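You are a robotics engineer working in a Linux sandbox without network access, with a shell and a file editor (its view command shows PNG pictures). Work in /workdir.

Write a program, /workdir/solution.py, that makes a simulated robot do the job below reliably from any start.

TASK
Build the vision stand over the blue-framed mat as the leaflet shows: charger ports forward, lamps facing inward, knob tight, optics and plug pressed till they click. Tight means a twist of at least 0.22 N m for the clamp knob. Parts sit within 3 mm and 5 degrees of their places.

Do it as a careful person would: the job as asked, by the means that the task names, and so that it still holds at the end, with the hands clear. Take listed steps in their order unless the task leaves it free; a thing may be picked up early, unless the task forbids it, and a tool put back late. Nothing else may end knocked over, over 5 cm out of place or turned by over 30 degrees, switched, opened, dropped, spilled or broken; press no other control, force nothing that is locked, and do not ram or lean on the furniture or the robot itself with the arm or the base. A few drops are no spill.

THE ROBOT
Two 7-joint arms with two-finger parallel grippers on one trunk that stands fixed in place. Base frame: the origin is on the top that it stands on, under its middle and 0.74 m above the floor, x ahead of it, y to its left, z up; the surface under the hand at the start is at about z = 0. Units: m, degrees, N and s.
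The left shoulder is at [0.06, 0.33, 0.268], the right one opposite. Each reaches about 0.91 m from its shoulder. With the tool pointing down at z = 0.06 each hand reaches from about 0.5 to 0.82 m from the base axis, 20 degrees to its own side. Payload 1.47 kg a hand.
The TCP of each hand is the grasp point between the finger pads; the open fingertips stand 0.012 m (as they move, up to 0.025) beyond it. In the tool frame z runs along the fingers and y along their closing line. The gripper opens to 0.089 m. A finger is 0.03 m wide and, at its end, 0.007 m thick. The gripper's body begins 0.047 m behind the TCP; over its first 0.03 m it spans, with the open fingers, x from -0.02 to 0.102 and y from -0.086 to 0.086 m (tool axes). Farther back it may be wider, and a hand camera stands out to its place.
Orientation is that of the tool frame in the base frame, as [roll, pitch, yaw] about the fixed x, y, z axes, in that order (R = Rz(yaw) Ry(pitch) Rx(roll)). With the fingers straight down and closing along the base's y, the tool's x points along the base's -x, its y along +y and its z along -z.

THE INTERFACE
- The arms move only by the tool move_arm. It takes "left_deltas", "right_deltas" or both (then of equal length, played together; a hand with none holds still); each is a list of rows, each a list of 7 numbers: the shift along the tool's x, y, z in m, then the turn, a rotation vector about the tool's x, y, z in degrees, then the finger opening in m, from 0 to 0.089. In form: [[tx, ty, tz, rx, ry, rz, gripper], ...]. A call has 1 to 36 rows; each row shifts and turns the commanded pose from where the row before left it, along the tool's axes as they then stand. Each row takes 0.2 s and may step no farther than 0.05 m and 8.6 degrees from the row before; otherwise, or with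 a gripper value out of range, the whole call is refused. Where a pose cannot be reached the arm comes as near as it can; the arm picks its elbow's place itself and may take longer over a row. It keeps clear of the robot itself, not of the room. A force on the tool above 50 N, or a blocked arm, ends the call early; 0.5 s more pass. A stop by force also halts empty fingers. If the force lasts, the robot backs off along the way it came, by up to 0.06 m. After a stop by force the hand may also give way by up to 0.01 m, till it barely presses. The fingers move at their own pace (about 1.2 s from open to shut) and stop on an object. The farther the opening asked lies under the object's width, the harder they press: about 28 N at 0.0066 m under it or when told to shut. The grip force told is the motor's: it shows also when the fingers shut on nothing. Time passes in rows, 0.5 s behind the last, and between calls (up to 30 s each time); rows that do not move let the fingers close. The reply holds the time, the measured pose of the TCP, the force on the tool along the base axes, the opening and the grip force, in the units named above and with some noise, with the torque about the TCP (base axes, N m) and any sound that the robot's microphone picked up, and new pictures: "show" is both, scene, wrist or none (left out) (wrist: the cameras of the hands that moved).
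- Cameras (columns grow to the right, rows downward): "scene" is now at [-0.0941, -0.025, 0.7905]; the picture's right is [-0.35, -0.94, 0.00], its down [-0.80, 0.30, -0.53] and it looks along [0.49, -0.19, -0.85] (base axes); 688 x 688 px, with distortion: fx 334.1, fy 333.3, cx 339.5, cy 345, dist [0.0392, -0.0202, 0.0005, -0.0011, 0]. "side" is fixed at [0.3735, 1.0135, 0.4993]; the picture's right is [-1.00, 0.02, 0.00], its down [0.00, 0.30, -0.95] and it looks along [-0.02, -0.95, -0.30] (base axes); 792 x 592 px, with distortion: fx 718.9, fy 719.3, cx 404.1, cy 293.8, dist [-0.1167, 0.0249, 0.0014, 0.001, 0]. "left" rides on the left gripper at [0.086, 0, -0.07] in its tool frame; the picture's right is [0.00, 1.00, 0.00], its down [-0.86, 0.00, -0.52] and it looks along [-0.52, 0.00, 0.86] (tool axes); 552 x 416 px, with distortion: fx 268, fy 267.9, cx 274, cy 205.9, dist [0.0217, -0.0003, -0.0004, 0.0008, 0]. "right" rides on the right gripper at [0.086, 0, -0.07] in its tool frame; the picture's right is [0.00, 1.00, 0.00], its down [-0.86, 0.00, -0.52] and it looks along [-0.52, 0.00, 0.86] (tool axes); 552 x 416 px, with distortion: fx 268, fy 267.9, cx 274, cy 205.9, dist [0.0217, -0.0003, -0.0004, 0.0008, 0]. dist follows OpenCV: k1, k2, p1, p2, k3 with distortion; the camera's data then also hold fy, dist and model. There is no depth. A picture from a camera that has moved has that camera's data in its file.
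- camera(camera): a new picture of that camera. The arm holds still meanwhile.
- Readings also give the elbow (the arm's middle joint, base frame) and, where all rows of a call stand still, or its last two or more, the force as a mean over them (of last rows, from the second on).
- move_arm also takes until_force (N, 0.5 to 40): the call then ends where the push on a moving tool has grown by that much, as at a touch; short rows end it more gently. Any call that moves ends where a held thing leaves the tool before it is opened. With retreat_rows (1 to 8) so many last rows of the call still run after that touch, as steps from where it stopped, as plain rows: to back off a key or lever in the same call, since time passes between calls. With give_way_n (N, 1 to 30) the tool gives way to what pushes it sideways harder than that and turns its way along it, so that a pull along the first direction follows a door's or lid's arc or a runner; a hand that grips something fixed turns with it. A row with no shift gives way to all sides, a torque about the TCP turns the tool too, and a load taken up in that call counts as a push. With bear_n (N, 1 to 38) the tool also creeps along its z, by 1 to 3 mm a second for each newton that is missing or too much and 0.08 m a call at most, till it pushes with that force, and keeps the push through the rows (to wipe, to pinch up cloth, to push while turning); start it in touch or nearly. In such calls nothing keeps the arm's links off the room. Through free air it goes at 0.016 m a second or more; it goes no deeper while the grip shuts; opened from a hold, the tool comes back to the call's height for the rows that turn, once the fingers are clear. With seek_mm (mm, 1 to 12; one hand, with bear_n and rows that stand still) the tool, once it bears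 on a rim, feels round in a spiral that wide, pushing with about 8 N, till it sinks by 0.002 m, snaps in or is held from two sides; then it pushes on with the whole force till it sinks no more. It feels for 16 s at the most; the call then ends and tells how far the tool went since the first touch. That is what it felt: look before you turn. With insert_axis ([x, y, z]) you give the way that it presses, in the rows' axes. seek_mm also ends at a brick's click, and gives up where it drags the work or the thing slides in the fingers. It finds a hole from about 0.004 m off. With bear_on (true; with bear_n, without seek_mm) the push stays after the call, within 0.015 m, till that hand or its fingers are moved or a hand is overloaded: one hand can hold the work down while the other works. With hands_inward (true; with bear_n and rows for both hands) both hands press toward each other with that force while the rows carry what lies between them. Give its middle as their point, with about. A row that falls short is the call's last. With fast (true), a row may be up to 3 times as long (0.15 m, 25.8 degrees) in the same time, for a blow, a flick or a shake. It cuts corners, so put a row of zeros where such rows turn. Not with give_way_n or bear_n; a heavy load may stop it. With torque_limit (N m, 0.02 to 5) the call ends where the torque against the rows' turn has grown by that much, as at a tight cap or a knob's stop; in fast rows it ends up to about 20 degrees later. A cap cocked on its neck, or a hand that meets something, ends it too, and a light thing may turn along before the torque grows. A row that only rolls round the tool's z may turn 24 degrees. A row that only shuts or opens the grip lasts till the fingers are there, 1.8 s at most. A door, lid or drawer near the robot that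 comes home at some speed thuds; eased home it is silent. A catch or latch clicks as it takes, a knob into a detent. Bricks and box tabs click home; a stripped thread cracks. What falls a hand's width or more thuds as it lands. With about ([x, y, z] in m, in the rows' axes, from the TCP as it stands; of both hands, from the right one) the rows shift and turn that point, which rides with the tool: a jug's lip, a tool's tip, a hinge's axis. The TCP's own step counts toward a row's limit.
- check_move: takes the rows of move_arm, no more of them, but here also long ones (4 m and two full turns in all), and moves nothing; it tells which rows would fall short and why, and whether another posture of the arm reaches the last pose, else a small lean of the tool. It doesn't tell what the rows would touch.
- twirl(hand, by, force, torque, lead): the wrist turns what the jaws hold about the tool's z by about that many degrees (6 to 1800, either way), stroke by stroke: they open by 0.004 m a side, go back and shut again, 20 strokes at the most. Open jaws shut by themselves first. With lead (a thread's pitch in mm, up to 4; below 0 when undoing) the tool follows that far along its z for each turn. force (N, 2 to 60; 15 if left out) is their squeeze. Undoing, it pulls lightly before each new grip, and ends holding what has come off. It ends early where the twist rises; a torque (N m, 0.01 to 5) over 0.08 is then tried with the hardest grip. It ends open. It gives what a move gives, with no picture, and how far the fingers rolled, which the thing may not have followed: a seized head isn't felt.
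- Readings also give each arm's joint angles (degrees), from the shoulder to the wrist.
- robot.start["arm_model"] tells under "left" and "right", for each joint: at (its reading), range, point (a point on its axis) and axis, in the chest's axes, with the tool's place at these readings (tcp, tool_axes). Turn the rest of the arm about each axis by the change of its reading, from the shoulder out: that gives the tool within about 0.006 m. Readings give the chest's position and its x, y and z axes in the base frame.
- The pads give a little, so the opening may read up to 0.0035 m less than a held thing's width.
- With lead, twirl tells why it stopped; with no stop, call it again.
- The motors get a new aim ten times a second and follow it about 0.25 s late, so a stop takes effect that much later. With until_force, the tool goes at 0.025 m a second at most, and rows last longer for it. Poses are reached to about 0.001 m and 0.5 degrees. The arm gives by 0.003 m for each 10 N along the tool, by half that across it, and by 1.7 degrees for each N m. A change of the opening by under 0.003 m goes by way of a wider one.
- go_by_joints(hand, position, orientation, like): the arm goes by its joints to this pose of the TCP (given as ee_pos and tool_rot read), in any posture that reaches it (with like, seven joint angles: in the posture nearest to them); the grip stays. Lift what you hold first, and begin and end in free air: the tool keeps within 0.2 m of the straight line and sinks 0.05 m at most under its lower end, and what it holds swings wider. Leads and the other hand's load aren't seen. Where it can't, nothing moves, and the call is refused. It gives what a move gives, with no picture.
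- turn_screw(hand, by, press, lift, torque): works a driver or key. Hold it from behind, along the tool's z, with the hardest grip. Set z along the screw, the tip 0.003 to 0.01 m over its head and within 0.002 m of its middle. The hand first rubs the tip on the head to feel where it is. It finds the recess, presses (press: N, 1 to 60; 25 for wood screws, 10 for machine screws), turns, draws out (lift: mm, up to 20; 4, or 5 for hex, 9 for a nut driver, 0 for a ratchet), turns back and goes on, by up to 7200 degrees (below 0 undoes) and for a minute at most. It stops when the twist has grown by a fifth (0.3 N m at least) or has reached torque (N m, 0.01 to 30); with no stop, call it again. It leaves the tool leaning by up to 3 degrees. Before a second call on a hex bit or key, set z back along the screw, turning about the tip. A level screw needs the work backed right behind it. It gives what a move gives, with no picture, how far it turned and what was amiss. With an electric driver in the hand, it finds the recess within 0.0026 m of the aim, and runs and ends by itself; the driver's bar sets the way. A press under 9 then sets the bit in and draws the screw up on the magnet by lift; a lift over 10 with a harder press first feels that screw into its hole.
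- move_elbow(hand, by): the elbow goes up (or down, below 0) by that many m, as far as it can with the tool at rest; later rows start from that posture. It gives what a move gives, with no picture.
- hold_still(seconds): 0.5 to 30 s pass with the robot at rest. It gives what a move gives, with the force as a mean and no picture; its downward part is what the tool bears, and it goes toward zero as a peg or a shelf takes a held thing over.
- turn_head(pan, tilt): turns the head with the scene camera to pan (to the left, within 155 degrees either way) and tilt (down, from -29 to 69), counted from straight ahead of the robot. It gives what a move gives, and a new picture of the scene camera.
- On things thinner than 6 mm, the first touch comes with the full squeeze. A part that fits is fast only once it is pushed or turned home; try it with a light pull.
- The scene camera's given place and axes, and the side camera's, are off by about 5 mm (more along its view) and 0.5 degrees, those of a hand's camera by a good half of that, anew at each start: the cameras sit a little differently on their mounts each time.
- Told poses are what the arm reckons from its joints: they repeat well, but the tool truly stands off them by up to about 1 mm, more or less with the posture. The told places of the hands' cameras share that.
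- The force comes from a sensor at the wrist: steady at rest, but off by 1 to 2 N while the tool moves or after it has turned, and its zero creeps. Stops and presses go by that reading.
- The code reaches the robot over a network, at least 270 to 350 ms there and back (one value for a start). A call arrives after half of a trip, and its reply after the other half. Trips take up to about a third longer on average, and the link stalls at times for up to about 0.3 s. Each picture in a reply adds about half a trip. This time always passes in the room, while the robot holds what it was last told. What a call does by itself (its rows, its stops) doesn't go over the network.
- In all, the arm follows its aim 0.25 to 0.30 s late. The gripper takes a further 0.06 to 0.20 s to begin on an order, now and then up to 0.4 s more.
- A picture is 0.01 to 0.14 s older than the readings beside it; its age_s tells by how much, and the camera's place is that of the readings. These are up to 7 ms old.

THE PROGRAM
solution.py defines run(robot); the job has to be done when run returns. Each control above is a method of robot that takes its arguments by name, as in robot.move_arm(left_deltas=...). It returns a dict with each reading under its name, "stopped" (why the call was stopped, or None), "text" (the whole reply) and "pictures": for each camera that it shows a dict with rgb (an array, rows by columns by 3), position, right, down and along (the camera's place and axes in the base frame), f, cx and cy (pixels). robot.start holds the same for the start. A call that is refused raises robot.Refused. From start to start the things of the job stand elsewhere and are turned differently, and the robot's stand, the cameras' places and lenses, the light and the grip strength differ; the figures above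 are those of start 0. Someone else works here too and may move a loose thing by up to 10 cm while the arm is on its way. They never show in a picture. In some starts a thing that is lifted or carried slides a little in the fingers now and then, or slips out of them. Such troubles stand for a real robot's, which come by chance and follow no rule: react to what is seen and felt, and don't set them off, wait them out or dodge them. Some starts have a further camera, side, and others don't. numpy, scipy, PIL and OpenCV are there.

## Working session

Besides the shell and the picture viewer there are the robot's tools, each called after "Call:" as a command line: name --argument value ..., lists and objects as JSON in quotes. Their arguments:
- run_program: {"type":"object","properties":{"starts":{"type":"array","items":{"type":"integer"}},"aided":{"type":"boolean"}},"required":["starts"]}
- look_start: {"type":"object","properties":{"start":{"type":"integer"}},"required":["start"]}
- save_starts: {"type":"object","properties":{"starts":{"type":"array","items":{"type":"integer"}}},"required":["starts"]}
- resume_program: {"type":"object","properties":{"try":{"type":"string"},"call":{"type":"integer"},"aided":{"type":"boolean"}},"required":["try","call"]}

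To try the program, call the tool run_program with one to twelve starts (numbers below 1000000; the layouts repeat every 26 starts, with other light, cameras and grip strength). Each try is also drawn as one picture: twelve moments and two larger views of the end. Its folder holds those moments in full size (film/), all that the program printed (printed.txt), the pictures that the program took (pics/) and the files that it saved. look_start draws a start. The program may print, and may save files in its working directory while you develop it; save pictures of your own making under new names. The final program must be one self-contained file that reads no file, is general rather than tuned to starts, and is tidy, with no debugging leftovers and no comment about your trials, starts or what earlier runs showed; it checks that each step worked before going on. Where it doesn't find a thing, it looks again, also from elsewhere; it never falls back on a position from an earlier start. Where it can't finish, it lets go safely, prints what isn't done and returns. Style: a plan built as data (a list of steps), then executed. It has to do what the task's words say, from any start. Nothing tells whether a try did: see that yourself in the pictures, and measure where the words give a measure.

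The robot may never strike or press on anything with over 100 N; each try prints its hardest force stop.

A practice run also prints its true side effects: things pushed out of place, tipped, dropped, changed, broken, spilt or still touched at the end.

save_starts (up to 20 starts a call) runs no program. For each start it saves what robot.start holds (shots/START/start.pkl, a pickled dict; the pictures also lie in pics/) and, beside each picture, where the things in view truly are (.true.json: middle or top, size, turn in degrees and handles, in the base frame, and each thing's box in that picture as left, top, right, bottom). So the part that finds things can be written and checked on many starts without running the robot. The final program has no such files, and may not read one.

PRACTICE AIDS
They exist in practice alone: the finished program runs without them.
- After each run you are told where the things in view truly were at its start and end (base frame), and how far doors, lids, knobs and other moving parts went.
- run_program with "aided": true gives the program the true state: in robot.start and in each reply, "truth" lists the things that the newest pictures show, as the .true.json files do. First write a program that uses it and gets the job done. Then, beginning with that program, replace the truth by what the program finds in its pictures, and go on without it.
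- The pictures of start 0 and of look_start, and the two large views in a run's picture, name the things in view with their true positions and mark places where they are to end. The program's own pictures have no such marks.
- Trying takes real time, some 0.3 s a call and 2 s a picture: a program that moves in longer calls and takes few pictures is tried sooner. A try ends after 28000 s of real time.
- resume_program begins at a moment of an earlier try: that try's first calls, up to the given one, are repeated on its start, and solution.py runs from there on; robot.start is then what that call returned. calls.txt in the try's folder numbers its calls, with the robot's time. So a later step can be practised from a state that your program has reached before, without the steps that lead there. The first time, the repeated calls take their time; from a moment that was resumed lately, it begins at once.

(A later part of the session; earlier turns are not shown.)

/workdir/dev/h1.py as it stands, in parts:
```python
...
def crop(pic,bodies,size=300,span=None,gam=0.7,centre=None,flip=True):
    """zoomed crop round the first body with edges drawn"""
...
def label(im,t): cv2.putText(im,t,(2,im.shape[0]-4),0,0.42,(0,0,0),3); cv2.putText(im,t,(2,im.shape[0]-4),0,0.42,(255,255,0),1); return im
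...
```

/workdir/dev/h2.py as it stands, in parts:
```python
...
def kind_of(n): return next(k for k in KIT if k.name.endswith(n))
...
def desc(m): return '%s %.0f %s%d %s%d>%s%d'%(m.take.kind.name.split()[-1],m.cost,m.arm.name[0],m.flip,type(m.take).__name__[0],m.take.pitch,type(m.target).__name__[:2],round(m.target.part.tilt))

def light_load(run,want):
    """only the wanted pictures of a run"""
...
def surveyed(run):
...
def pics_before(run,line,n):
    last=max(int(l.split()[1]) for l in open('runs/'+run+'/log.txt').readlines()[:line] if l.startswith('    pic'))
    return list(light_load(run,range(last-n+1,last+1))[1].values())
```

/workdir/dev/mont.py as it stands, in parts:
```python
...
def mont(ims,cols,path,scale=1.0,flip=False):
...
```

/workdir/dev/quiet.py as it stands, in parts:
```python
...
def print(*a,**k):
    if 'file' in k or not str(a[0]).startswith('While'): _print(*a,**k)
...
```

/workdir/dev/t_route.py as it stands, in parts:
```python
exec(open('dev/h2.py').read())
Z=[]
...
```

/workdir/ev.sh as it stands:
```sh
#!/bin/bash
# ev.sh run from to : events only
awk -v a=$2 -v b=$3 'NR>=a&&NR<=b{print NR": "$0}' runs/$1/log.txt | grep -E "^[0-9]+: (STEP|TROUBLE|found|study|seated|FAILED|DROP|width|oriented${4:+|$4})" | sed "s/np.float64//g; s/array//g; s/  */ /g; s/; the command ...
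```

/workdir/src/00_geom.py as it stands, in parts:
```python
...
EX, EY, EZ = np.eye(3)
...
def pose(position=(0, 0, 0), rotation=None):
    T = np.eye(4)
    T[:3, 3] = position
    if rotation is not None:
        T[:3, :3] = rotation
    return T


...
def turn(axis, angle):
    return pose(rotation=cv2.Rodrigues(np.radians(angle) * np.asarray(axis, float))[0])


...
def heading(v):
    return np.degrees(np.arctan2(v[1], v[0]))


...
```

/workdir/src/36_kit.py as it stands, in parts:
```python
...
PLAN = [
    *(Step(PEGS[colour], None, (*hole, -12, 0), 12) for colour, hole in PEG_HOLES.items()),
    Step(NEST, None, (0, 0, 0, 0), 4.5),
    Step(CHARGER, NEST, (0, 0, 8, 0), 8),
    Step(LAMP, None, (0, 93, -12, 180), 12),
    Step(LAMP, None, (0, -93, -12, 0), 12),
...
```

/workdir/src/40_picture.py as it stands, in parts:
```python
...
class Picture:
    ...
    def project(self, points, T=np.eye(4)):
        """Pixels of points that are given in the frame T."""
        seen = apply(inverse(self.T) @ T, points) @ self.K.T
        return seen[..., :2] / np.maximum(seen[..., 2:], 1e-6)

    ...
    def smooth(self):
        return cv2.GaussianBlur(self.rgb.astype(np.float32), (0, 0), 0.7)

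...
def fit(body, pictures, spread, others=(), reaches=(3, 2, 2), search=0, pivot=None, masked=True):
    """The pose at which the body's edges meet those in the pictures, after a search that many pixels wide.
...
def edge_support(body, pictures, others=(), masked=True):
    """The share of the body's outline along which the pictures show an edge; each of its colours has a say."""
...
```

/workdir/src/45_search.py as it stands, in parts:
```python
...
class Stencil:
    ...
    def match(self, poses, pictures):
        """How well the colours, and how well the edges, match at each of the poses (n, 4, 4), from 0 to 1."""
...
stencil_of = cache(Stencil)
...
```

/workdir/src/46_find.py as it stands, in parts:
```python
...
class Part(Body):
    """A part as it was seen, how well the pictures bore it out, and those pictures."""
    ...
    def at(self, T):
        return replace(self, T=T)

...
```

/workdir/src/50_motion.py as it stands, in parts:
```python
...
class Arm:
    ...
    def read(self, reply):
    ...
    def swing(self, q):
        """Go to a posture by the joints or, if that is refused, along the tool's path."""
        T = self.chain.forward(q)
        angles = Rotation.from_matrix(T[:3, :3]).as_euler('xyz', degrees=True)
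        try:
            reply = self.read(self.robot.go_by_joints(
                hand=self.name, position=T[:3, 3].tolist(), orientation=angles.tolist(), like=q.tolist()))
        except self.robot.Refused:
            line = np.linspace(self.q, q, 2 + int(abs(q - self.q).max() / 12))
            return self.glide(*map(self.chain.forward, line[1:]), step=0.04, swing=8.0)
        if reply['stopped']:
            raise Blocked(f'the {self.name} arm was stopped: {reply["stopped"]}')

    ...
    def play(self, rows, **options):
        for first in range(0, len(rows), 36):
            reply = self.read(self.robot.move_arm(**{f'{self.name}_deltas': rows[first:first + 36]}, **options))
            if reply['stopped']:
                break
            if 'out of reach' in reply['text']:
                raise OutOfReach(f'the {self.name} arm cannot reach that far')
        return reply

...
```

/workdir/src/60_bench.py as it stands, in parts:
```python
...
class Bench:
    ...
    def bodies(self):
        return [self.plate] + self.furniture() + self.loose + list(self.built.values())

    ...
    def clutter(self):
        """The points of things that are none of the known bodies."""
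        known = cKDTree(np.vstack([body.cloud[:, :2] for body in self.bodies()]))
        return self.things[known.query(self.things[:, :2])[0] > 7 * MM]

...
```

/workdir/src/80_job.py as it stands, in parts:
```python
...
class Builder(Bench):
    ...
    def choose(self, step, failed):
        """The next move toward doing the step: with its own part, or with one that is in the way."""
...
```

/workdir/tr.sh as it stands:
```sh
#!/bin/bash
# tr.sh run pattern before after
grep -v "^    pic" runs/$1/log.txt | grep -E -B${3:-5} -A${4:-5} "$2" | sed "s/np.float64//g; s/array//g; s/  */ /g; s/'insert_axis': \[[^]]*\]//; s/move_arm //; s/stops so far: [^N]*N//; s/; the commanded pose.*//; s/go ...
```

View /tmp/m.png

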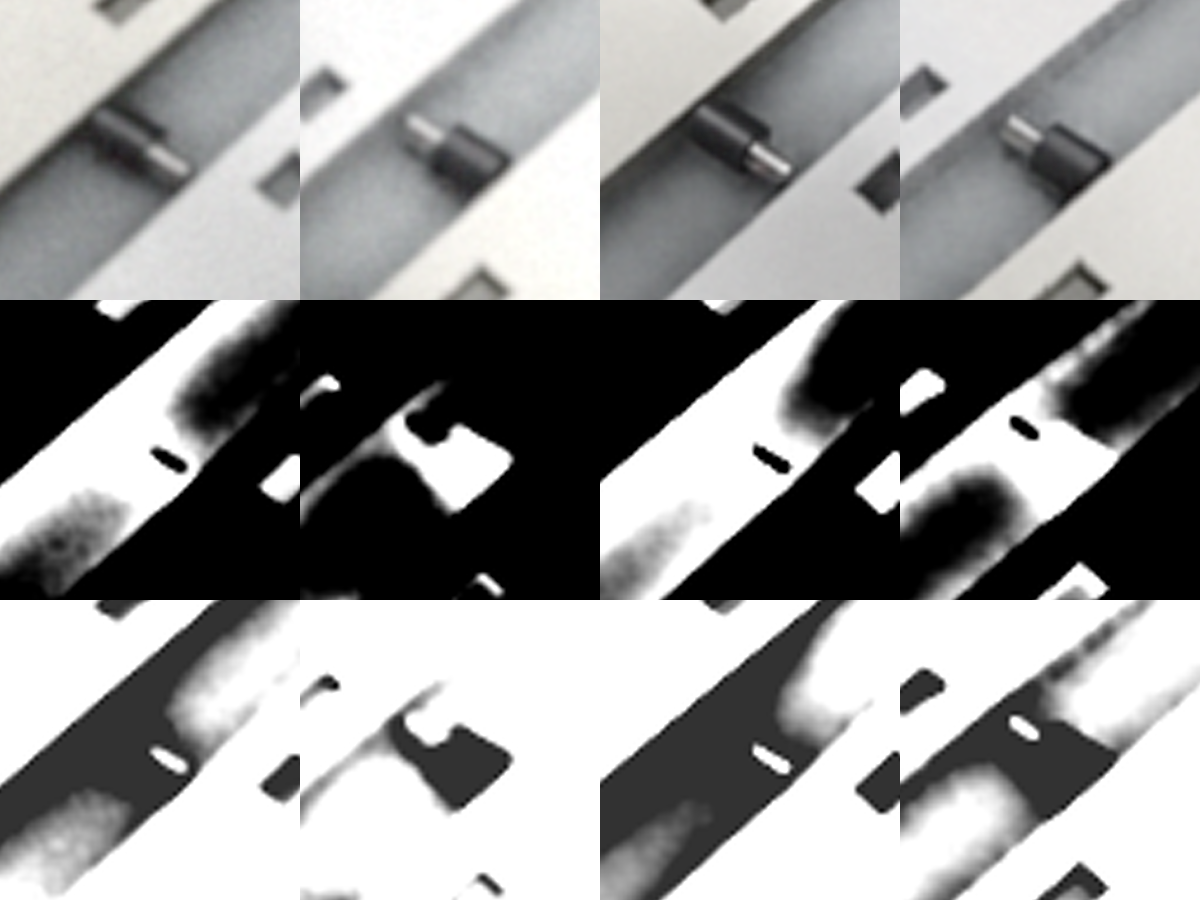

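```bash
cd /workdir && cat src/70_grasp.py
```

```text
# ---------------------------------------------------------------- choosing grasps

AZIMUTHS = range(0, 360, 15)
PITCHES = (0, 15, -15, 30, -30, 45, -45, 60, -60, 90, -90, 75, -75, 110, -110, 135, -135, 180)
# How far the pads sit aside of the handle's middle, and how far their tips pass it.
OFFSETS = np.mgrid[-0.015:0.0151:0.002 * 1.25, 0:1, -0.006:0.0201:0.002].reshape(3, -1).T
LEAST_GAP = 2.5 * MM
OVERTRAVEL = 2.5 * MM  # Left free under the fingers where they are to press a part in.
TABLE = Plane(shift(z=0.6 * MM))
KEEP_OUT = Shape(rod(140, 0, 200, 'any'), spacing=10)


def slackness(face):
    """For each of OFFSETS, how poorly a pad holds a face, whose points are given in the tool's axes."""
    x, _, z = np.moveaxis(face - OFFSETS[:, None], -1, 0)
    inside = np.min([PAD_WIDTH * MM / 2 - abs(x), -z, PAD_LENGTH * MM + z], 0)
    weights = ramp(inside, 0, MM) + 1e-9
    weights /= weights.sum(1, keepdims=True)
    spread = np.sqrt(np.maximum(weights @ np.sum(face ** 2, 1) - np.sum((weights @ face) ** 2, 1), 0))
    cost = (2 * ramp(spread, 4.2 * MM, MM) + 1.5 * ramp(inside.max(1), 13 * MM, 3 * MM)
            + abs(OFFSETS[:, 0]) / 0.02 + abs(OFFSETS[:, 2] - 0.01) / 0.05)
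    return np.where(inside.max(1) > 2.4 * MM, cost, np.inf)


@dataclass(frozen=True)
class Grasp:
    """A way to hold a kind of part by its handle: round its axis by the azimuth, leaning from it by the pitch."""
    kind: Kind
    azimuth: int
    pitch: int
    exact = True

    @property
    def width(self):
        return round(2 * self.kind.handle.half[int(self.azimuth % 180 == 0)], 4)

    @cache
    def frame(self):
        """The middle of what is held, with the tool's axes, in the part's frame."""
        handle = self.kind.handle
        return (shift(*handle.at, (handle.bottom + handle.top) / 2) @ turn(EZ, self.azimuth) @ DOWN
                @ turn(EY, self.pitch))

    def tool(self, offset=(0, 0, 0)):
        """The tool's pose in the part's frame."""
        return self.frame() @ pose(offset - tip_reach(self.width) * EZ)

    def twins(self):
        """The grasps that the part's symmetry makes the same as this one."""
        period = 360 // self.kind.sides if self.kind.sides else AZIMUTHS.step
        return [replace(self, azimuth=azimuth) for azimuth in range(self.azimuth % period, 360, period)]

    def faces(self):
        handle = self.kind.handle
        flat, half = handle.half[int(self.azimuth % 180 != 0)] - handle.corner, (handle.top - handle.bottom) / 2
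        face = np.mgrid[-flat:flat + 1e-6:MM, 0:1, -half:half + 1e-6:MM].reshape(3, -1).T
        return [apply(turn(EY, -self.pitch), face)]

    @lru_cache(600)
    def looseness(self):
        """For each of OFFSETS, how poorly the pads hold; infinite where the gripper is in the part's way."""
        clear = clearance(self.tool(), self.width + 2 * LEAST_GAP, Body(self.kind.shape, pose()), OFFSETS)
        return np.where(clear > 0, np.mean([slackness(face) for face in self.faces()], 0), np.inf)


@dataclass(frozen=True)
class Pinch(Grasp):
    """A hold from above on whatever the pads meet of a part. It may turn the part a little."""
    part: Body
    exact = False

    @cached_property
    def touch(self):
        """The frame of the hold, and the points that each pad meets first in that frame."""
        frame = (inverse(self.part.T) @ pose(self.part.cloud.mean(0)) @ turn(EZ, self.azimuth) @ DOWN
                 @ turn(EY, self.pitch))
        points = apply(inverse(frame), np.r_[self.kind.shape.skin[0], self.kind.shape.creases[0]])
        points = points[abs(points[:, 0]) < PAD_WIDTH * MM / 2]
        faces = [points[side * points[:, 1] > np.max(side * points[:, 1]) - 1.5 * MM] for side in (1, -1)]
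        middle = np.mean([face.mean(0) for face in faces], 0)
        return frame @ pose(middle), [(face - middle) * [1, 1, 0] for face in faces]

    @property
    def width(self):
        return round(2 * self.faces()[0][:, 1].max(), 3)

    def frame(self):
        return self.touch[0]

    def faces(self):
        return self.touch[1]

    def twins(self):
        return [self]


def grasps_of(part, yaw):
    kind = part.kind
    grasps = [Grasp(kind, azimuth, pitch) for pitch in PITCHES for azimuth in AZIMUTHS[::6 if kind.sides else 1]]
    pinches = [Pinch(kind, yaw + azimuth, pitch, Body(part.shape, part.T))
               for pitch in (0, 25, -25, 50, -50) for azimuth in range(0, 360, 15 if pitch else 10)]
    return grasps + [pinch for pinch in pinches if pinch.width < OPEN - 2 * LEAST_GAP]


@lru_cache(200)
def gripper_points(opening):
    """Points on the gripper, and how far each must keep off things."""
    fingers, whole = fingers_shape(opening).cloud, thinned(gripper_shape(opening).cloud, 8 * MM)
    points = np.r_[fingers[fingers[:, 2] > -0.025], whole[whole[:, 2] <= -0.025]]
    return points, 0.8 * MM + 6 * MM * ramp(points[:, 2], 0, -0.07)


def clearance(tool, opening, body, offsets=np.zeros((1, 3))):
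    """How much more room than it needs the gripper has from the body, at each offset of the tool."""
    points, margins = gripper_points(opening)
    points, offsets = apply(tool, points), offsets @ tool[:3, :3].T
    near = body.distance(points + offsets.mean(0)) - margins < 0.01 + np.linalg.norm(offsets - offsets.mean(0), axis=1).max()
    return np.min(body.distance(points[near] + offsets[:, None]) - margins[near], 1, initial=0.01)


class Clutter:
    """Points at which things of unknown kinds seem to be."""

    def __init__(self, points):
        self.tree = cKDTree(points)

    def distance(self, points):
        return self.tree.query(points, distance_upper_bound=0.05)[0] - 2 * MM


class Site:
    """A part where it is to be taken up or set down, with all that is round it."""
    exact, onward = True, 0.0

    def __init__(self, part, bodies, bench, cost=0.0):
        self.part, self.bench, self.cost = part, bench, cost
        self.room, self.clutter = bench.surroundings
        self.bodies = part.beside(bodies + [Body(KEEP_OUT, arm.foot.T) for arm in bench.arms], 0.2)
        self.lean, self.crowding, self.paths, self.access = map(cache, (self.lean, self.crowding, self.paths, self.access))

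    def lean(self, grasp):
        """How hard the tool's lean makes that grasp here."""
        _, across, along = self.part.T[2, :3] @ grasp.frame()[:3, :3]
        lean = np.degrees(np.arccos(np.clip(-along, -1, 1)))
        if lean > 66 or abs(across) > 0.65:
            return np.inf
        return (lean / 45) ** 2 + lean / 90 + 5 * abs(across) + 0.5 * (not grasp.exact)

    def tightness(self, tool, opening, offsets):
        """For each offset, how hard it is to keep the gripper clear; infinite where it is not."""
        cost = np.zeros(len(offsets))
        for body in (TABLE, self.room.wall, *self.bodies, self.clutter):
            free = np.isfinite(cost)
            if free.any():
                room = clearance(tool, opening, body, offsets[free])
                blocked = 4 if body is self.clutter else np.inf
                cost[free] += np.where(room > 0, ramp(room, 0.01, 0) ** 3, blocked)
        return cost

    def crowding(self, grasp):
        """For each of OFFSETS, how hard that grasp is here."""
        cost = grasp.twins()[0].looseness() / 2 + self.lean(grasp)
        free = np.isfinite(cost)
        cost[free] += self.tightness(self.part.T @ grasp.tool(), grasp.width + 2 * LEAST_GAP, OFFSETS[free])
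        return cost

    def opening(self, grasp, index):
        """How wide the fingers can open here."""
        openings = [round(min(grasp.width + 2 * gap, OPEN), 4) for gap in (0.007, 0.005, 0.0035, LEAST_GAP)]
        costs = [self.tightness(self.part.T @ grasp.tool(), opening, OFFSETS[[index]])[0] for opening in openings]
        return next(opening for opening, cost in zip(openings, costs) if cost <= costs[-1] + 0.3)

    def paths(self, grasp, index):
        """Ways from free air down to the grasp: straight, slanting in toward the nearest arm's foot, or tips first."""
        def path(slant):
            return [pose(lift * EZ + max(lift - 0.02, 0) * slant) @ tool for lift in lifts[::-1]]

        def clear(slant):
            offsets = (inverse(tool) @ path(slant))[:-1, :3, 3]
            swept = self.part.cloud[::5] + offsets[:-1, None] @ tool[:3, :3].T
            return all(clearance(tool, grasp.width + 2 * LEAST_GAP, body, offsets).min() > 0
                       and not (slant.any() and body.distance(swept).min() < 3 * MM)
                       for body in (self.room.wall, *self.bodies))

        tool = self.part.T @ grasp.tool(OFFSETS[index])
        away, lifts = self.bench.arms[0].from_foot(tool), self.lifts(self.bench.floor(self.part))
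        shares = (0, 0.4, 0.9) if np.linalg.norm(away) > 0.15 else (0.7, 0.35, 0)
        slants = list(filter(clear, np.outer(shares, unit(away)))) or filter(clear, [tool[:3, 2] * [-1.2, -1.2, 0]])
        return [path(slant) for slant in slants]

    def lifts(self, floor):
        """The stages by which the part rises from here to above that floor."""
        return np.arange(0, max(floor + 0.02 - self.part.cloud[:, 2].min(), 0.07) + 0.02, 0.02)

    def access(self, arm, flip, grasp, index):
        """The arm's way down to the grasp: how awkward it is, and its poses."""
        for path in self.paths(grasp, index):
            for _, awkward in arm.postures(path, self.room, flip):
                return awkward, path
        return np.inf, None


class Seat(Site):
    """A part's place in the stand. With a lift, it is let go that far above it, once it has found the way in."""

    def __init__(self, step, part, bench, lift):
        cost = (1 if step.finish == 'rest' else 3) + lift / (2 * step.depth * MM) if lift else 0
        height = lift or -OVERTRAVEL * (step.finish == 'click')
        super().__init__(part.at(shift(z=height) @ bench.goal(step)), bench.others(part), bench, cost)
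        self.step, self.lift = step, lift
        self.twirled = step.finish == 'screw' and not lift

    def lean(self, grasp):
        return np.inf if self.twirled and grasp.pitch else super().lean(grasp)

    def crowding(self, grasp):
        return np.where(self.twirled & (abs(OFFSETS[:, 0]) > MM), np.inf, super().crowding(grasp))


class Spare(Site):
    """A free place, from which a part can be taken to one of its seats with another grasp.

    With a lift, the part is let go that far above it.
    """

    def __init__(self, part, T, bench, seats, lift):
        moved = part.at(shift(z=lift) @ T)
        facing = max(unit(arm.foot.middle - moved.middle)[:2] @ T[:2, 2] for arm in bench.calibrated)
        super().__init__(moved, bench.others(part), bench, 4 + moved.tilt / 12 - 2 * facing + lift / (8 * MM))
        self.seats, self.exact = seats, angle_between(moved.top_side, part.top_side) > 1

    @cached_property
    def onward(self):
        """How much harder than allowed for it is to go on from here."""
        move = choose_move(self, self.seats, [], 4 + self.cost)
        return (max(move.cost + 1.5 - self.cost, 0) if move else 8) if self.seats else 0


def spares(part, bench, seats=()):
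    """Sites at the roomiest places on the table or the plate, for the part as it lies or turned toward upright."""
    places = bench.table_points()
    places[:, 2] = DECK * (bench.plate.distance(places + DECK / 2 * EZ) < 0)
    taken = np.vstack([body.cloud for body in bench.others(bench.plate)]
                      + [bench.clutter(), apply(bench.plate.T, PLATE.creases[0][PLATE.creases[3] != 'blue'])])
    room = cKDTree(taken[:, :2]).query(places[:, :2])[0] - part.shape.radius
    x, y, _ = apply(inverse(bench.plate.T), places).T
    reaches = np.array([np.linalg.norm(places - arm.foot.T[:3, 3], axis=1) for arm in bench.calibrated])
    merit = (np.where(places[:, 2] > 0, ramp(room, 0.005, 0.025), ramp(room, 0.01, 0.06))
             * ramp(x, -0.34, -0.26) * ramp(x, 0.2, 0.1) * ramp(y, -0.3, -0.22) * ramp(y, 0.42, 0.34)
             * np.sum(ramp(reaches, 0.2, 0.32) * ramp(reaches, 0.7, 0.6), 0) ** 0.5)
    sideways = [turn(EY, 90) @ turn(EZ, roll) for roll in range(0, 360 // (part.kind.sides or 4), 90)]
    attitudes = [pose(rotation=levelled(part).T[:3, :3])] + [pose()] * (part.tilt > 40) + sideways * (part.tilt > 130)
    sites = []
    for _ in range(3):
        place = places[merit.argmax()]
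        if merit.max() > 0:
            merit = merit * (np.linalg.norm(places - place, axis=1) > 0.12)
            poses = [pose(place) @ turn(EZ, yaw) @ T @ pose(-part.shape.middle) for T in attitudes
                     for yaw in range(0, 360 if part.kind.sides or abs(T[2, 2]) < 0.9 else 1, 45)]
            sites += [Spare(part, T, bench, seats, lift * MM)
                      for T in stencil_of(part.shape).standing(np.array(poses), place[2])
                      for lift in ((0, 8, 16) if part.tilt > 130 and abs(T[2, 2]) < 0.1 else [0])]
    return sites


@dataclass
class Move:
    """One arm takes a part from one site to another. The two grasps are the same to a symmetric part."""
    cost: float
    arm: Arm
    flip: int
    index: int
    source: Site
    take: Grasp
    target: Site
    give: Grasp

    @property
    def start(self):
        """The pose in which the tool takes hold."""
        return self.source.part.T @ self.take.tool(OFFSETS[self.index])


def choose_move(source, targets, failed, limit):
    """The easiest move from the source to one of the targets, or None.

    A move is chosen in stages, each of which turns a guessed cost into a known one. Every round takes the
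    most hopeful move of each stage one stage further. The longer the search, the less it insists on the best.
    """
    def takes():
        for take in grasps_of(source.part, heading(source.bench.plate.T[:, 0])):
            yield source.lean(take) + min(target.cost for target in targets) + 2.2, gives(take)

    def gives(take):
        for target in targets:
            for give in take.twins() if take.exact or not target.exact else ():
                yield source.crowding(take).min() + target.lean(give) + target.cost + 1.7, hands(take, target, give)

    def hands(take, target, give):
        costs = source.crowding(take) + target.crowding(give) + target.cost
        for arm, flip in itertools.product(source.bench.calibrated, (0, 1, -1)):
            move = Move(costs.min() + abs(flip), arm, flip, costs.argmin(), source, take, target, give)
            yield move.cost + 1.2, reaches(move, [(source, take), (target, give)])

    def reaches(move, ends):
        (site, grasp), *rest = ends
        tool = site.part.T @ grasp.tool(OFFSETS[move.index])
        move.cost += sum(weight for arm, T, weight in failed if arm is move.arm and close(tool, T, 0.02, 20))
        move.cost += site.access(move.arm, move.flip, grasp, move.index)[0]
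        yield move.cost + 0.6 * len(rest), reaches(move, rest) if rest else sequel(move)

    def sequel(move):
        move.cost += move.target.onward
        yield move.cost, move

    queues, order = [[(0, 0, takes())] if targets else [], [], [], [], [], [], [(limit, 0, None)]], itertools.count(1)
    while True:
        effort = sum(site.access.cache_info().misses + site.crowding.cache_info().misses / 3
                     for site in (source, *targets))
        cost, _, best = queues[-1][0]
        bound = cost / (1 + effort / 500) if best else cost
        if not any(queue and queue[0][0] < bound for queue in queues[:-1]):
            return best
        for queue, following in itertools.pairwise(queues):
            if queue and queue[0][0] < bound:
                for estimate, choice in heapq.heappop(queue)[2]:
                    heapq.heappush(following, (estimate, next(order), choice))
```

```bash
cd /workdir && export OMP_NUM_THREADS=1 OPENBLAS_NUM_THREADS=1 && cat > /tmp/a.py <<'E'
exec(open('dev/h2.py').read())
run='032_start25'
B=surveyed(run); k=kind_of('black peg')
D,P=light_load(run,range(18,28))
oth=B.bodies(); tp=np.array([.319,.024,.008])
T=pose((.318,.026,.008))@turn(EZ,92)@turn(EY,90)@pose(-k.shape.middle)
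p=Part(k.shape,T,k,1,(),True)
for i in P:
    q=p.at(fit(p,[P[i]],(2,2,.2,0,0,4),oth,search=10)); print(i,q.middle*1e3,heading(q.T[:,2]),stencil_of(q.shape).match(q.T[None],[P[i]]),edge_support(q,[P[i]],oth))
B.loose.append(p)
c=B.clutter(); print(len(c), (np.linalg.norm(c-tp,axis=1)<.06).sum())
t=time.time(); m=B.choose(PLAN[0],[]); print(desc(m),time.time()-t)
for i in (18,20,24):
    c=np.round(P[i].project(tp)).astype(int); print(P[i].smooth().max(2)[c[1]-16:c[1]+17:2,c[0]-20:c[0]+21:2].astype(int))
E
python3 /tmp/a.py; ls /tmp/*.pkl | head -50; du -sh runs; df -h /workdir | tail -1
```

```text
18 [313.67  26.96   7.99] 92.02215241019864 (array([0.11]), array([0.51])) 0.5135990932356836
19 [321.28  26.72   7.99] 91.57120348623643 (array([0.53]), array([0.44])) 0.419658978247708
20 [320.91  26.42   7.99] 91.84758003072729 (array([0.68]), array([0.51])) 0.43420661416370215
21 [317.6   26.51   8.  ] 91.12731919997607 (array([0.38]), array([0.47])) 0.5130386950856326
22 [318.03  27.14   8.  ] 90.80489062551808 (array([0.28]), array([0.45])) 0.5142031437580166
23 [319.22  25.81   8.  ] 96.26457730213616 (array([0.24]), array([0.74])) 0.6624084407549842
24 [318.32  25.49   8.  ] 91.74499514957888 (array([0.17]), array([0.55])) 0.5364022540373427
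25 [323.33  27.08   7.98] 94.78696122614275 (array([0.19]), array([0.48])) 0.49928714674580477
26 [318.92  26.     8.  ] 94.67603880776039 (array([0.38]), array([0.6])) 0.5011380520050401
27 [318.02  25.8    8.  ] 91.12940381691755 (array([0.17]), array([0.49])) 0.5175853729775662
6059 0
peg 22 l0 G-90>Sp90 16.694461584091187
[[202 201 204 203 205 205 206 207 204 184 132  96  98 107 109 113 113 114 114 114 113]
 [202 201 204 205 205 204 206 204 180 125  92  94 102 110 113 115 114 114 113 110 107]
 [207 204 207 207 205 206 203 173 111  77  84  93 101 106 109 110 110 109 110 103 101]
 [208 208 208 208 207 202 165  91  53  58  72  84  91  95 102 105 108 104 105  98  93]
 [208 208 209 209 203 163  91  47  40  40  49  60  71  82  92  94  99  97  95  90  85]
 [212 212 212 203 172 104  85  78  57  44  32  30  39  55  70  79  86  86  85  80  75]
 [215 214 208 174 128  93 125 147 113  64  32  18  20  31  43  53  66  74  76  70  59]
 [215 213 177 130 113 102  99 120 151 132  67  25  17  19  21  29  47  59  61  52  39]
 [213 179 134 118 115 106 103  94  94 117  88  45  28  20  18  21  33  38  38  35  52]
 [176 135 121 124 122 115 109 100  66  44  59  74  57  37  27  20  20  24  26  54 126]
 [135 130 128 130 130 124 118 109  73  38  33  50  69  69  52  36  23  25  60 135 194]
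 [128 134 137 138 136 130 122 115 103  82  47  28  36  58  74  66  40  76 151 200 215]
 [135 138 138 142 138 132 125 120 109  95  75  47  29  29  44  60  88 161 205 212 216]
 [141 143 143 140 139 134 127 116 102  93  78  61  41  31  41  95 169 205 215 215 215]
 [143 143 141 135 134 128 121 112  99  87  73  56  42  51 111 180 210 213 213 213 217]
 [144 143 139 135 127 125 114 105  96  82  61  45  58 124 190 210 213 214 214 216 217]
 [142 139 136 133 125 117 108 100  82  63  50  71 138 192 213 213 213 215 216 216 214]]
[[254 254 254 254 254 253 251 252 247 217 160 133 132 141 147 155 155 157 158 157 156]
 [253 253 254 254 253 253 253 248 211 141 112 122 127 142 152 158 160 156 156 154 152]
 [253 253 254 254 251 253 247 205 118  76  92 109 119 135 148 153 158 158 157 154 150]
 [254 254 254 254 254 245 193 104  45  48  68  93 115 133 141 148 149 154 156 151 143]
 [254 254 253 254 244 187  94  33  26  29  44  67  99 124 137 143 143 147 148 144 138]
 [254 254 254 243 179  85  44  31  27  25  29  39  65 103 127 134 139 141 141 137 127]
 [254 253 245 188  85  59  72  55  40  32  27  22  44  85 111 120 131 130 131 127 117]
 [253 242 200 137  64  64  84  83  68  49  37  30  45  64  78 102 116 116 118 113 110]
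 [239 192 157 144 113  79  67  77  85  78  59  55  77  77  60  77  99 105 105 103 111]
 [189 156 152 155 148 138 108  74  67  83  91 130 143 104  80  79  89 100 102 110 147]
 [156 153 155 161 160 167 161 139  93  76 106 148 179 164 115  81  85  99 120 160 217]
 [156 159 160 164 165 171 167 165 152 130 135 133 138 163 152  88  89 114 174 228 247]
 [165 167 168 169 166 169 167 166 161 151 148 139 126 114 107  97 121 178 235 253 251]
 [169 173 175 172 168 168 170 163 154 142 136 130 118 102 100 132 196 240 254 254 251]
 [170 176 180 176 173 170 165 159 149 135 128 114 107 108 141 206 247 254 254 254 245]
 [173 175 176 174 171 168 161 156 146 128 118 114 118 159 219 249 254 254 254 254 237]
 [174 175 174 171 171 163 154 149 140 126 124 133 170 227 251 253 254 254 254 254 251]]
[[169 169 169 170 169 171 172 175 176 162 105  75  76  81  88  93  92  93  94  93  93]
 [169 170 171 172 171 172 174 177 161  95  72  73  78  82  88  91  91  93  94  90  89]
 [172 173 174 174 174 177 176 152  80  55  63  66  74  81  86  90  90  92  90  84  81]
 [174 175 175 176 177 178 143  62  38  45  49  54  63  73  80  85  86  86  83  77  70]
 [175 177 176 177 176 139  56  33  34  31  33  42  51  61  72  78  79  79  76  69  60]
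 [178 180 182 179 138  71  79  68  48  37  25  27  39  49  59  66  69  66  62  55  48]
 [181 184 181 136  74  67 156 155  88  68  44  14  19  33  48  51  53  52  49  43  35]
 [185 180 137  83  72  78  85 123 162 114  45  17  16  16  27  38  42  42  37  32  29]
 [180 136  99  88  85  87  87  73  84 143  89  28  20  14  14  17  30  33  27  26  31]
 [135 104 102  97  93  91  88  84  54  44  53  68  44  26  17  14  15  23  24  26  32]
 [104 109 109 105 100  98  96  88  44  19  29  60  79  59  32  21  17  18  22  29  79]
 [108 112 111 108 106 104  99  92  73  38  20  24  45  73  73  48  28  21  28  87 169]
 [118 117 115 113 111 109 104  95  86  72  47  24  20  33  62  81  52  36 110 177 192]
 [125 124 119 118 115 112 103  93  82  71  58  40  24  21  26  42  52 124 185 192 192]
 [130 128 125 122 117 110 103  91  79  65  53  40  33  27  24  56 141 187 191 191 193]
 [134 132 130 123 117 109  99  86  73  58  46  35  28  26  68 158 195 193 193 193 194]
 [139 137 131 122 111 100  91  78  63  50  40  32  35  84 169 197 199 196 197 196 197]]
/tmp/found0.pkl
/tmp/found1.pkl
/tmp/found12.pkl
/tmp/found14.pkl
/tmp/found17.pkl
/tmp/found2.pkl
/tmp/found20.pkl
/tmp/found22.pkl
/tmp/found4.pkl
/tmp/found5.pkl
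/tmp/found6.pkl
/tmp/found7.pkl
/tmp/found9.pkl
/tmp/hard.pkl
/tmp/held.pkl
/tmp/study.pkl
/tmp/w_029_start13.pkl
/tmp/w_029_start2.pkl
/tmp/w_029_start3.pkl
/tmp/w_032_start25.pkl
12G	runs
/dev/vda        252G   14G   69G  17% /
```

```bash
cd /workdir && sed -n 235,275p runs/032_start57/log.txt | sed "s/np.float64//g; s/array//g; s/  */ /g; s/'insert_axis': \[[^]]*\]//; s/move_arm //; s/stops so far: [^N]*N//; s/; the commanded pose.*//; s/go_by_joints/J/; s/ M \[[^]]*\]//" | grep -v "^ pic" | cut -c1-330 | tail -22; cat runs/03[012]*/log.txt | grep -E "^(STEP|seated)" | awk '/^STEP/{n=$2" "$3; l=$(NF-3)} /^seated/{gsub(/[][]/," "); print n, l, $2,$3,$4,$8}' | sort -k7 -n | head -24
```

```text
 #183 r 3r t 541.1 p [162.2 36.8 31.4] F [0.1 0.1 0.3] w 15.6 25.2 
width -0.4
 #184 r 4r {'until_force': 15} t 542.7 p [161.9 36.3 46.3] F [-0.2 -0.2 0. ] w 15.6 25.0 
 #185 r 6r t 545.0 p [162.3 35. 131.5] F [-0.1 -0.2 0. ] w 15.6 25.5 
 #186 J r t 549.4 p [316.6 129.9 129.6] F [-0.1 -0.5 -0.3] w 15.6 25.7 dq0 q[-19 34 73 133 63 19 -27]
 #187 J r t 552.9 p [ 413.4 -132.5 162.3] F [-0.2 -0.9 -0.4] w 15.6 25.6 dq0 q[ -28 25 37 114 32 86 -138]
 #188 J r t 554.0 p [ 414.1 -132.6 122.5] F [-0.2 -0.8 -0.4] w 15.6 25.8 dq0 q[ -26 30 36 115 30 81 -140]
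 #189 r 6r t 556.2 p [ 413. -132.2 75.6] F [-0.3 -0.9 -0.3] w 15.6 25.5 
 #190 r 1r {'show': 'wrist'} t 557.4 p [ 412.8 -132.1 75.9] F [-0.2 -0.7 -0.3] w 15.6 25.8 
held (([-0.24, 0.29, -0.2 ]), (-0.2), (0.74)) (([-3.3 , 0.3 , 2.43]), (1.2), (0.79)) ('TRUE', ([ 0.2, -1.1, -0.4]), 1) 
host [ 0.77 -0.26 0.26 -0.02 0.03 0.08] 0.9
 #191 r 6r t 559.9 p [ 413.1 -134.3 51.7] F [-0.3 -0.7 -0.4] w 15.6 25.1 
 #192 r 10r {'until_force': 4} t 562.7 p [ 414. -133. 44.3] F [-0.3 -0.6 0.3] w 15.6 25.2 stopped in row 9 (right hand): the force on the tool changed by as much as was asked
short [0.26 0.42 9.79]
 #193 r 5r {'bear_n': 8, 'seek_mm': 4, } t 580.2 p [ 408.6 -130.6 41.7] F [ 5.5 -7. 6.3] w 16.0 25.5 the right tool went since the first touch: [-0.0053, 0.0029, -0.0015]
short [-5.11 2.8 7.19]
 #194 r 3r t 582.4 p [ 408.6 -130.7 41.7] F [-0.2 -0.1 -0.1] w 29.6 0.0 
 #195 r 3r t 583.9 p [ 402.7 -126.3 84. ] F [-0.1 -0.1 0. ] w 29.6 0.0 
 #196 r 1r {'show': 'wrist'} t 585.0 p [ 402.8 -126.3 83.8] F [-0.1 -0.2 0. ] w 29.6 0.0 
 #197 r 14r t 588.8 p [ 412.9 -132.4 243.3] F [-0.3 -0.3 -0.1] w 29.6 0.0 
seated [ 2.12 -0.93 -1.54 0.02 0. -0. ] 0.53 True [ 397.88 -116.4 19.08] ('TRUE', [0.395, -0.115, 0.026], -79.0, 11, [0.009, 0.043]) 
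STEP yellow peg 0.7 left 0 Grasp 0 30 [0. 0. 6.] Seat 0.0 0 0 MB477
clamp knob 0.0 -0.24 -0.11 5.85 0.24
red peg 0.0 -0.2 0.05 -0.92 0.46
red peg 0.0 -0.52 0.32 -1.48 0.48
black peg 0.0 -0.11 -0.03 -0.57 0.52
black peg 0.007 2.12 -0.93 -1.54 0.53
green peg 0.0 -0.42 0.06 -1.3 0.53
black peg 0.0 -0.08 -0.29 -1.63 0.54
charger 4.8 0.0 -0.73 -0.15 -1.44 0.54
green peg 0.0 0.01 -0.22 -0.92 0.54
green peg 0.0 0.26 -0.04 -1.03 0.54
green peg 0.0 -0.2 -0.59 -0.29 0.56
green peg 0.0 -0.29 -0.06 -0.91 0.56
radio plug 0.0 -0.01 -0.35 0.28 0.58
green peg 0.0 -0.43 -0.07 -0.48 0.59
green peg 0.0 0.09 0.49 -0.68 0.59
green peg 0.0 0.16 0.05 -0.38 0.59
part nest -0.0 0.39 1.58 -1.72 0.59
red peg 0.0 0.01 0.38 -0.91 0.59
black peg 0.0 -0.19 0.03 -0.25 0.6
black peg 0.0 0.34 -1.05 -1.18 0.6
green peg 0.0 0.07 0.1 -0.7 0.6
black peg 0.0 -0.09 0.22 -0.74 0.61
black peg 0.0 -0.17 -0.05 -0.43 0.61
black peg 0.0 0.27 0.01 -0.53 0.61
```

```bash
cd /workdir && W=170 ./ev.sh 032_start57 770 9999 | grep -v oriented
```

```text
784: study side lamp 4 [(0.58), (0.59)] [ 0.01 13.79] 82 [304.29 217.5 14.43] ('TRUE', [0.303, 0.218, 0.015], -2.0, 82, [-0.005, 0.035])
785: STEP side lamp 16.1 left 0 Grasp 60 90 [ 0. 0. -4.] Spare None 82 0 MB470
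798: TROUBLE the fingers did not get round the side lamp
814: study side lamp 4 [(0.43), (0.43)] [0. 0.58] 82 [304.43 217.35 14.4 ] ('TRUE', [0.303, 0.218, 0.015], -2.0, 82, [-0.005, 0.035])
815: STEP side lamp 17.5 left 0 Grasp 60 90 [ 0. 0. -4.] Spare None 82 0 MB470
828: TROUBLE the fingers did not get round the side lamp
844: study side lamp 4 [(0.32), (0.32)] [0. 0.84] 82 [304.36 217.4 14.24] ('TRUE', [0.303, 0.218, 0.015], -2.0, 82, [-0.005, 0.035])
862: found 4 [('radio plug', (0.27), ([325., 320., 8.]), 90)]
911: found 11 [('radio plug', (0.26), ([325., 320., 8.]), 90)]
912: STEP side lamp 18.8 left 0 Grasp 60 90 [ 0. 0. -4.] Spare None 82 0 MB589
928: TROUBLE the fingers did not get round the side lamp
944: study side lamp 4 [(0.25), (0.25)] [0. 1.04] 82 [304.41 217.38 14.3 ] ('TRUE', [0.303, 0.218, 0.015], -2.0, 82, [-0.005, 0.035])
962: found 4 [('radio plug', (0.28), ([325., 320., 8.]), 90)]
1011: found 11 [('radio plug', (0.27), ([324., 320., 8.]), 90)]
1012: STEP side lamp 16.4 left 0 Grasp -45 270 [ 2.5 0. -4. ] Spare None 82 0 MB705
1028: TROUBLE the fingers did not get round the side lamp
1045: study side lamp 4 [(0.18)] [0. 0.94] 82 [304.26 217.49 14.41] ('TRUE', [0.303, 0.218, 0.015], -2.0, 82, [-0.005, 0.035])
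1063: found 4 [('radio plug', (0.29), ([325., 320., 8.]), 90)]
1112: found 11 [('radio plug', (0.28), ([325., 320., 8.]), 90)]
1113: TROUBLE the side lamp is not to be found
1127: found 4 [('side lamp', (0.54), ([303., 219., 15.]), 82)]
1145: study side lamp 4 [(0.57), (0.58)] [0. 2.2] 83 [303.99 217.77 14.18] ('TRUE', [0.303, 0.218, 0.015], -2.0, 82, [-0.005, 0.035])
1146: STEP side lamp 18.4 left 0 Grasp -45 270 [ 5. 0. -4.] Spare None 83 0 MB751
1159: TROUBLE the fingers did not get round the side lamp
1176: study side lamp 4 [(0.44), (0.44)] [0. 1.29] 82 [304.5 217.41 14.35] ('TRUE', [0.303, 0.218, 0.015], -2.0, 82, [-0.005, 0.035])
1177: STEP side lamp 20.3 left 0 Grasp 60 90 [ 0. 0. -2.] Spare None 82 0 MB751
1190: TROUBLE the fingers did not get round the side lamp
1206: study side lamp 4 [(0.32), (0.32)] [0. 0.64] 82 [304.44 217.22 14.54] ('TRUE', [0.303, 0.218, 0.015], -2.0, 82, [-0.005, 0.035])
1224: found 4 [('radio plug', (0.29), ([325., 313., 8.]), 90)]
1273: found 11 [('radio plug', (0.25), ([325., 320., 8.]), 90)]
1274: STEP side lamp 19.3 left 0 Grasp -45 270 [ 2.5 0. -4. ] Spare None 82 0 MB751
1290: TROUBLE the fingers did not get round the side lamp
1307: study side lamp 4 [(0.25), (0.32)] [ 0.04 178.21] 104 [290.21 255.72 22.03] ('TRUE', [0.303, 0.218, 0.015], -2.0, 82, [-0.005, 0.035])
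1325: found 4 [('side lamp', (0.27), ([331., 54., 47.]), 0), ('radio plug', (0.29), ([325., 320., 8.]), 90)]
1340: study side lamp 4 [(0.01)] [0.01 1.09] 0 [328.97 46.75 52.75] ('TRUE', [0.335, 0.038, 0.036], -90.0, 0, [0.004, 0.068])
1388: found 11 [('radio plug', (0.25), ([325., 313., 8.]), 90), ('side lamp', (0.22), ([305., 218., 16.]), 82)]
1408: study side lamp 4 [(0.24), (0.31)] [ 0.04 178.13] 112 [291.04 255.71 25.86] ('TRUE', [0.303, 0.218, 0.015], -2.0, 82, [-0.005, 0.035])
1409: STEP side lamp 18.3 left 0 Pinch 0 150.180 [7.5 0. 4. ] Spare None 112 90 MB730
1423: width -36.3
1450: study side lamp 4 [(0.02), (0.41)] [ 0.05 178.74] 90 [ 170.15 -182.78 7.41] ('TRUE', [0.17, -0.184, 0.008], 62.0, 90, [0.0, 0.016])
1451: STEP side lamp 19.1 right 1 Grasp -90 270 [0. 0. 2.] Spare None 90 90 MB718
1466: width 0.0
1493: study side lamp 4 [(0.37), (0.37)] [0. 0.44] 90 [ 227.52 -291.23 7.8 ] ('TRUE', [0.227, -0.292, 0.008], -73.0, 90, [0.0, 0.016])
1494: STEP side lamp 5.5 left 0 Grasp 60 90 [ 0. 0. -4.] Seat 0.0 90 0 MB718
1515: width 0.0
1535: seated [ 0.24 -0.91 -3.74 -0.17 0.07 -0.95] 0.8 True [ 336.05 -146.67 35.12] ('TRUE', [0.335, -0.148, 0.036], 89.0, 0, [0.004, 0.068]) 
1554: study side lamp 4 [(0.79)] [0. 1.04] 0 [ 335.14 -147.01 33.07] ('TRUE', [0.335, -0.148, 0.036], 89.0, 0, [0.004, 0.068])
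1555: STEP column 0.5 right 0 Grasp 0 90 [ 0. 0. 10.] Seat 0.0 0 0 MB718
1567: width 0.0
1586: seated [-0.27 -0.45 0.86 0.06 0. -0.01] 0.73 True [447.8 -54.16 100.78] ('TRUE', [0.448, -0.055, 0.101], 90.0, 0, [0.016, 0.185]) 
1587: STEP camera arm 1.4 left 0 Grasp 0 0 [0. 0. 2.] Seat 0.0 0 0 MB718
1603: width 0.5
1621: seated [-0.74 0.53 -5.47 -0.03 -0.26 0.77] 0.72 True [386.06 -54.13 155.69] ('TRUE', [0.384, -0.055, 0.154], -90.0, 2, [0.141, 0.166]) 
1639: study camera arm 4 [(0.74)] [0. 2.31] 2 [384.47 -55.11 153.62] ('TRUE', [0.384, -0.055, 0.154], -90.0, 2, [0.141, 0.166])
1640: STEP clamp collar 4.5 left 0 Grasp 0 135 [10. 0. 0.] Seat 0.0 0 0 MB718
1656: width -0.2
1674: seated [-0.69 0.68 -0.62 -0.05 -0.08 -0. ] 0.78 True [448.5 -55.89 170.55] ('TRUE', [0.447, -0.055, 0.171], -49.0, 2, [0.165, 0.176]) 
1675: STEP clamp knob 0.6 left 0 Grasp 0 150 [0. 0. 6.] Seat 0.0 0 0 MB718
1687: width -0.2
1709: seated [-1.8 0.65 -1.38 0.01 -0.07 0. ] 0.84 True [448.36 -55.64 186.61] ('TRUE', [0.447, -0.055, 0.186], 75.0, 0, [0.175, 0.197]) 
1723: study purple pin 4 [(0.61)] [0. 0.] 0 [329.14 74.64 18.86] 
1724: STEP purple pin 2.9 left 0 Grasp 0 135 [-5. 0. 4.] Seat 0.0 0 0 MB718
1736: width -0.3
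1764: seated [-0.06 -0.43 0.64 0.04 -0.05 0. ] 0.77 True [399.82 -55.17 160.86] 
1765: STEP ring light 3.0 right 0 Grasp 0 150 [0. 0. 2.] Seat 0.0 0 0 MB718
1780: width -0.2
1807: seated [-0.79 0.8 -2.02 -0.01 -0.23 0.01] 0.81 True [334.08 -54.73 155.86] ('TRUE', [0.334, -0.055, 0.155], -90.0, 1, [0.141, 0.168]) 
1809: STEP true 3.6 left 0 Grasp 0 150 [0. 0. 4.]
1828: STEP lens 2.5 left 0 Grasp 0 165 [0. 0. 4.] Seat 0.0 0 0 MB718
1840: width -0.3
1869: seated [-0.52 -0.12 -1.28 -0.02 -0.06 -0. ] 0.73 True [334.86 -55.61 167.87] ('TRUE', [0.334, -0.055, 0.167], -53.0, 1, [0.146, 0.188]) 
1871: STEP camera 1.5 left 0 Grasp 0 165 [ 0. 0. 10.] Seat 0.0 0 0 MB718
1883: width 0.1
1909: seated [-0.57 -0.12 -1.28 0.01 -0.13 0.01] 0.83 True [334.76 -55.93 201.81] ('TRUE', [0.334, -0.056, 0.201], 98.0, 1, [0.182, 0.219]) 
1911: STEP true 7.7 left 0 Grasp 15 345 [-7.5 0. -2. ]
1954: study radio plug 4 [(0.22)] [0. 6.46] 90 [324.79 313.64 7.95] ('TRUE', [0.276, 0.215, 0.008], -4.0, 94, [-0.004, 0.02])
1971: found 4 [('radio plug', (0.53), ([277., 214., 8.]), 90)]
1989: study radio plug 4 [(0.51), (0.51)] [0. 0.55] 90 [275.43 215.79 7.92] ('TRUE', [0.276, 0.215, 0.008], -4.0, 94, [-0.004, 0.02])
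1990: STEP radio plug 14.8 right 0 Grasp 90 0 [0. 0. 4.] Spare None 90 90 MB719
2002: width 2.0
2034: study radio plug 4 [(0.51), (0.5)] [0. 0.73] 90 [142.66 -68.73 7.7 ] ('TRUE', [0.142, -0.069, 0.008], 8.0, 94, [-0.002, 0.019])
2035: STEP radio plug 9.3 left 0 Grasp -45 165 [ 5. 0. -2.] Seat 0.0 90 0 MB737
2049: width -0.3
2083: seated [ 0.02 -0.69 0.6 0.01 0.03 -0. ] 0.73 True [333.68 -55.15 227.61] ('TRUE', [0.333, -0.055, 0.229], -3.0, 0, [0.211, 0.246]) 
```

```bash
cd /workdir && export OMP_NUM_THREADS=1 OPENBLAS_NUM_THREADS=1 && W=200 ./tr.sh 032_start57 "did not get round" 2 0; W=200 ./tr.sh 031_start19 "did not get round" 3 0;  W=200 ./tr.sh 031_start20 "did not get round" 3 0; sed -n 91p runs/032_start57/log.txt | sed "s/np.float64//g; s/array//g; s/  */ /g"; cat > /tmp/a.py <<'E'
exec(open('dev/h2.py').read())
P=pics_before('032_start57',798,6)+pics_before('032_start57',1028,2)
ims=[label(crop(p,[],300,0.06,centre=np.array([.295,.218,.012])),str(i)) for i,p in enumerate(P)]
mont(ims,4,'/tmp/m.png')
E
python3 /tmp/a.py
```

```text
 #524 l 10r {'until_force': 5} t 1507.0 p [300.5 247.8 47.8] F [-0.5 -0.1 1.8] w 68.0 0.1 stopped in row 10 (left hand): touch
short [0.01 0.54]
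TROUBLE the fingers did not get round the side lamp
--
 #539 l 8r {'until_force': 5} t 1549.5 p [301.6 247.5 47.6] F [-0.3 -0.8 1.9] w 68.0 0.1 stopped in row 8 (left hand): touch
short [0.01 0.65]
TROUBLE the fingers did not get round the side lamp
--
 #607 l 8r {'until_force': 5} t 1733.6 p [301.1 246.6 49. ] F [-0.4 -0.4 2.1] w 68.0 0.0 stopped in row 8 (left hand): touch
short [0.01 0.4 ]
TROUBLE the fingers did not get round the side lamp
--
 #675 l 12r {'until_force': 5} t 1916.7 p [298.3 252.5 44.5] F [-0.5 -0.7 2. ] w 68.0 0.1 stopped in row 12 (left hand): touch
short [0.01 0.31]
TROUBLE the fingers did not get round the side lamp
--
 #762 l 8r {'until_force': 5} t 2166.6 p [297.9 249.5 44.6] F [-1. -0.5 2.2] w 68.0 0.1 stopped in row 8 (left hand): touch
short [0.01 0.09]
TROUBLE the fingers did not get round the side lamp
--
 #778 l 13r {'until_force': 5} t 2219.7 p [301.2 246.5 47.7] F [-0.2 -1. 1.7] w 68.0 0.0 stopped in row 13 (left hand): touch
short [0.01 0.29]
TROUBLE the fingers did not get round the side lamp
--
 #846 l 13r {'until_force': 5} t 2404.4 p [297.2 252.5 45.2] F [-0.3 0. 0.7] w 68.0 0.1 stopped in row 13 (left hand): touch
short [0.01 0.28]
TROUBLE the fingers did not get round the side lamp
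recheck black peg [0. 1.86] 0.42 [ 300.16 -195.81 7.82] ('TRUE', [0.3, -0.197, 0.008], 180.0, 90, [-0.003, 0.019])
 #85 r 9r {'until_force': 5} t 279.7 p [ 290.2 -199.4 33.5] F [ 0.2 0.6 -0.1] w 35.6 0.0 stopped in row 9 (right hand): touch
short [0. 0.26]
TROUBLE the fingers did not get round the black peg
recheck clamp knob [0. 0.] 0.83 [ 475.6 -267.86 10.81] ('TRUE', [0.474, -0.269, 0.011], 132.0, 0, [0.0, 0.022])
 #331 r 9r {'until_force': 5} t 914.7 p [ 475.2 -268.7 37.9] F [ 0.5 -0.5 0.7] w 39.7 0.1 stopped in row 9 (right hand): touch
short [0.01 0.11]
TROUBLE the fingers did not get round the clamp knob
found 18 [('column', (0.74), ([ 364., -297., 85.]), 0), ('clamp knob', (0.73), ([464., 206., 11.]), 0), ('part nest', (0.69), ([ 188., -284., 8.]), 0), ('camera', (0.67), ([122., -18., 18.]), 0), ('ring light', (0.66), ([ 591., -343., 14.]), 0), ('lens', (0.66), ([ 301., -215., 21.]), 0), ('camera arm', (0.63), ([ 434., -221., 9.]), 0), ('charger', (0.59), ([ 134., -193., 15.]), 0), ('clamp collar', (0.57), ([544., 274., 5.]), 0), ('side lamp', (0.57), ([ 225., -155., 31.]), 0), ('black peg', (0.51), ([171., 73., 15.]), 0), ('yellow peg', (0.5), ([166., -82., 15.]), 0), ('purple pin', (0.44), ([329., 75., 19.]), 0), ('red peg', (0.52), ([227., 207., 8.]), 90), ('green peg', (0.44), ([259., 74., 8.]), 90), ('side lamp', (0.38), ([305., 216., 20.]), 96)]
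```

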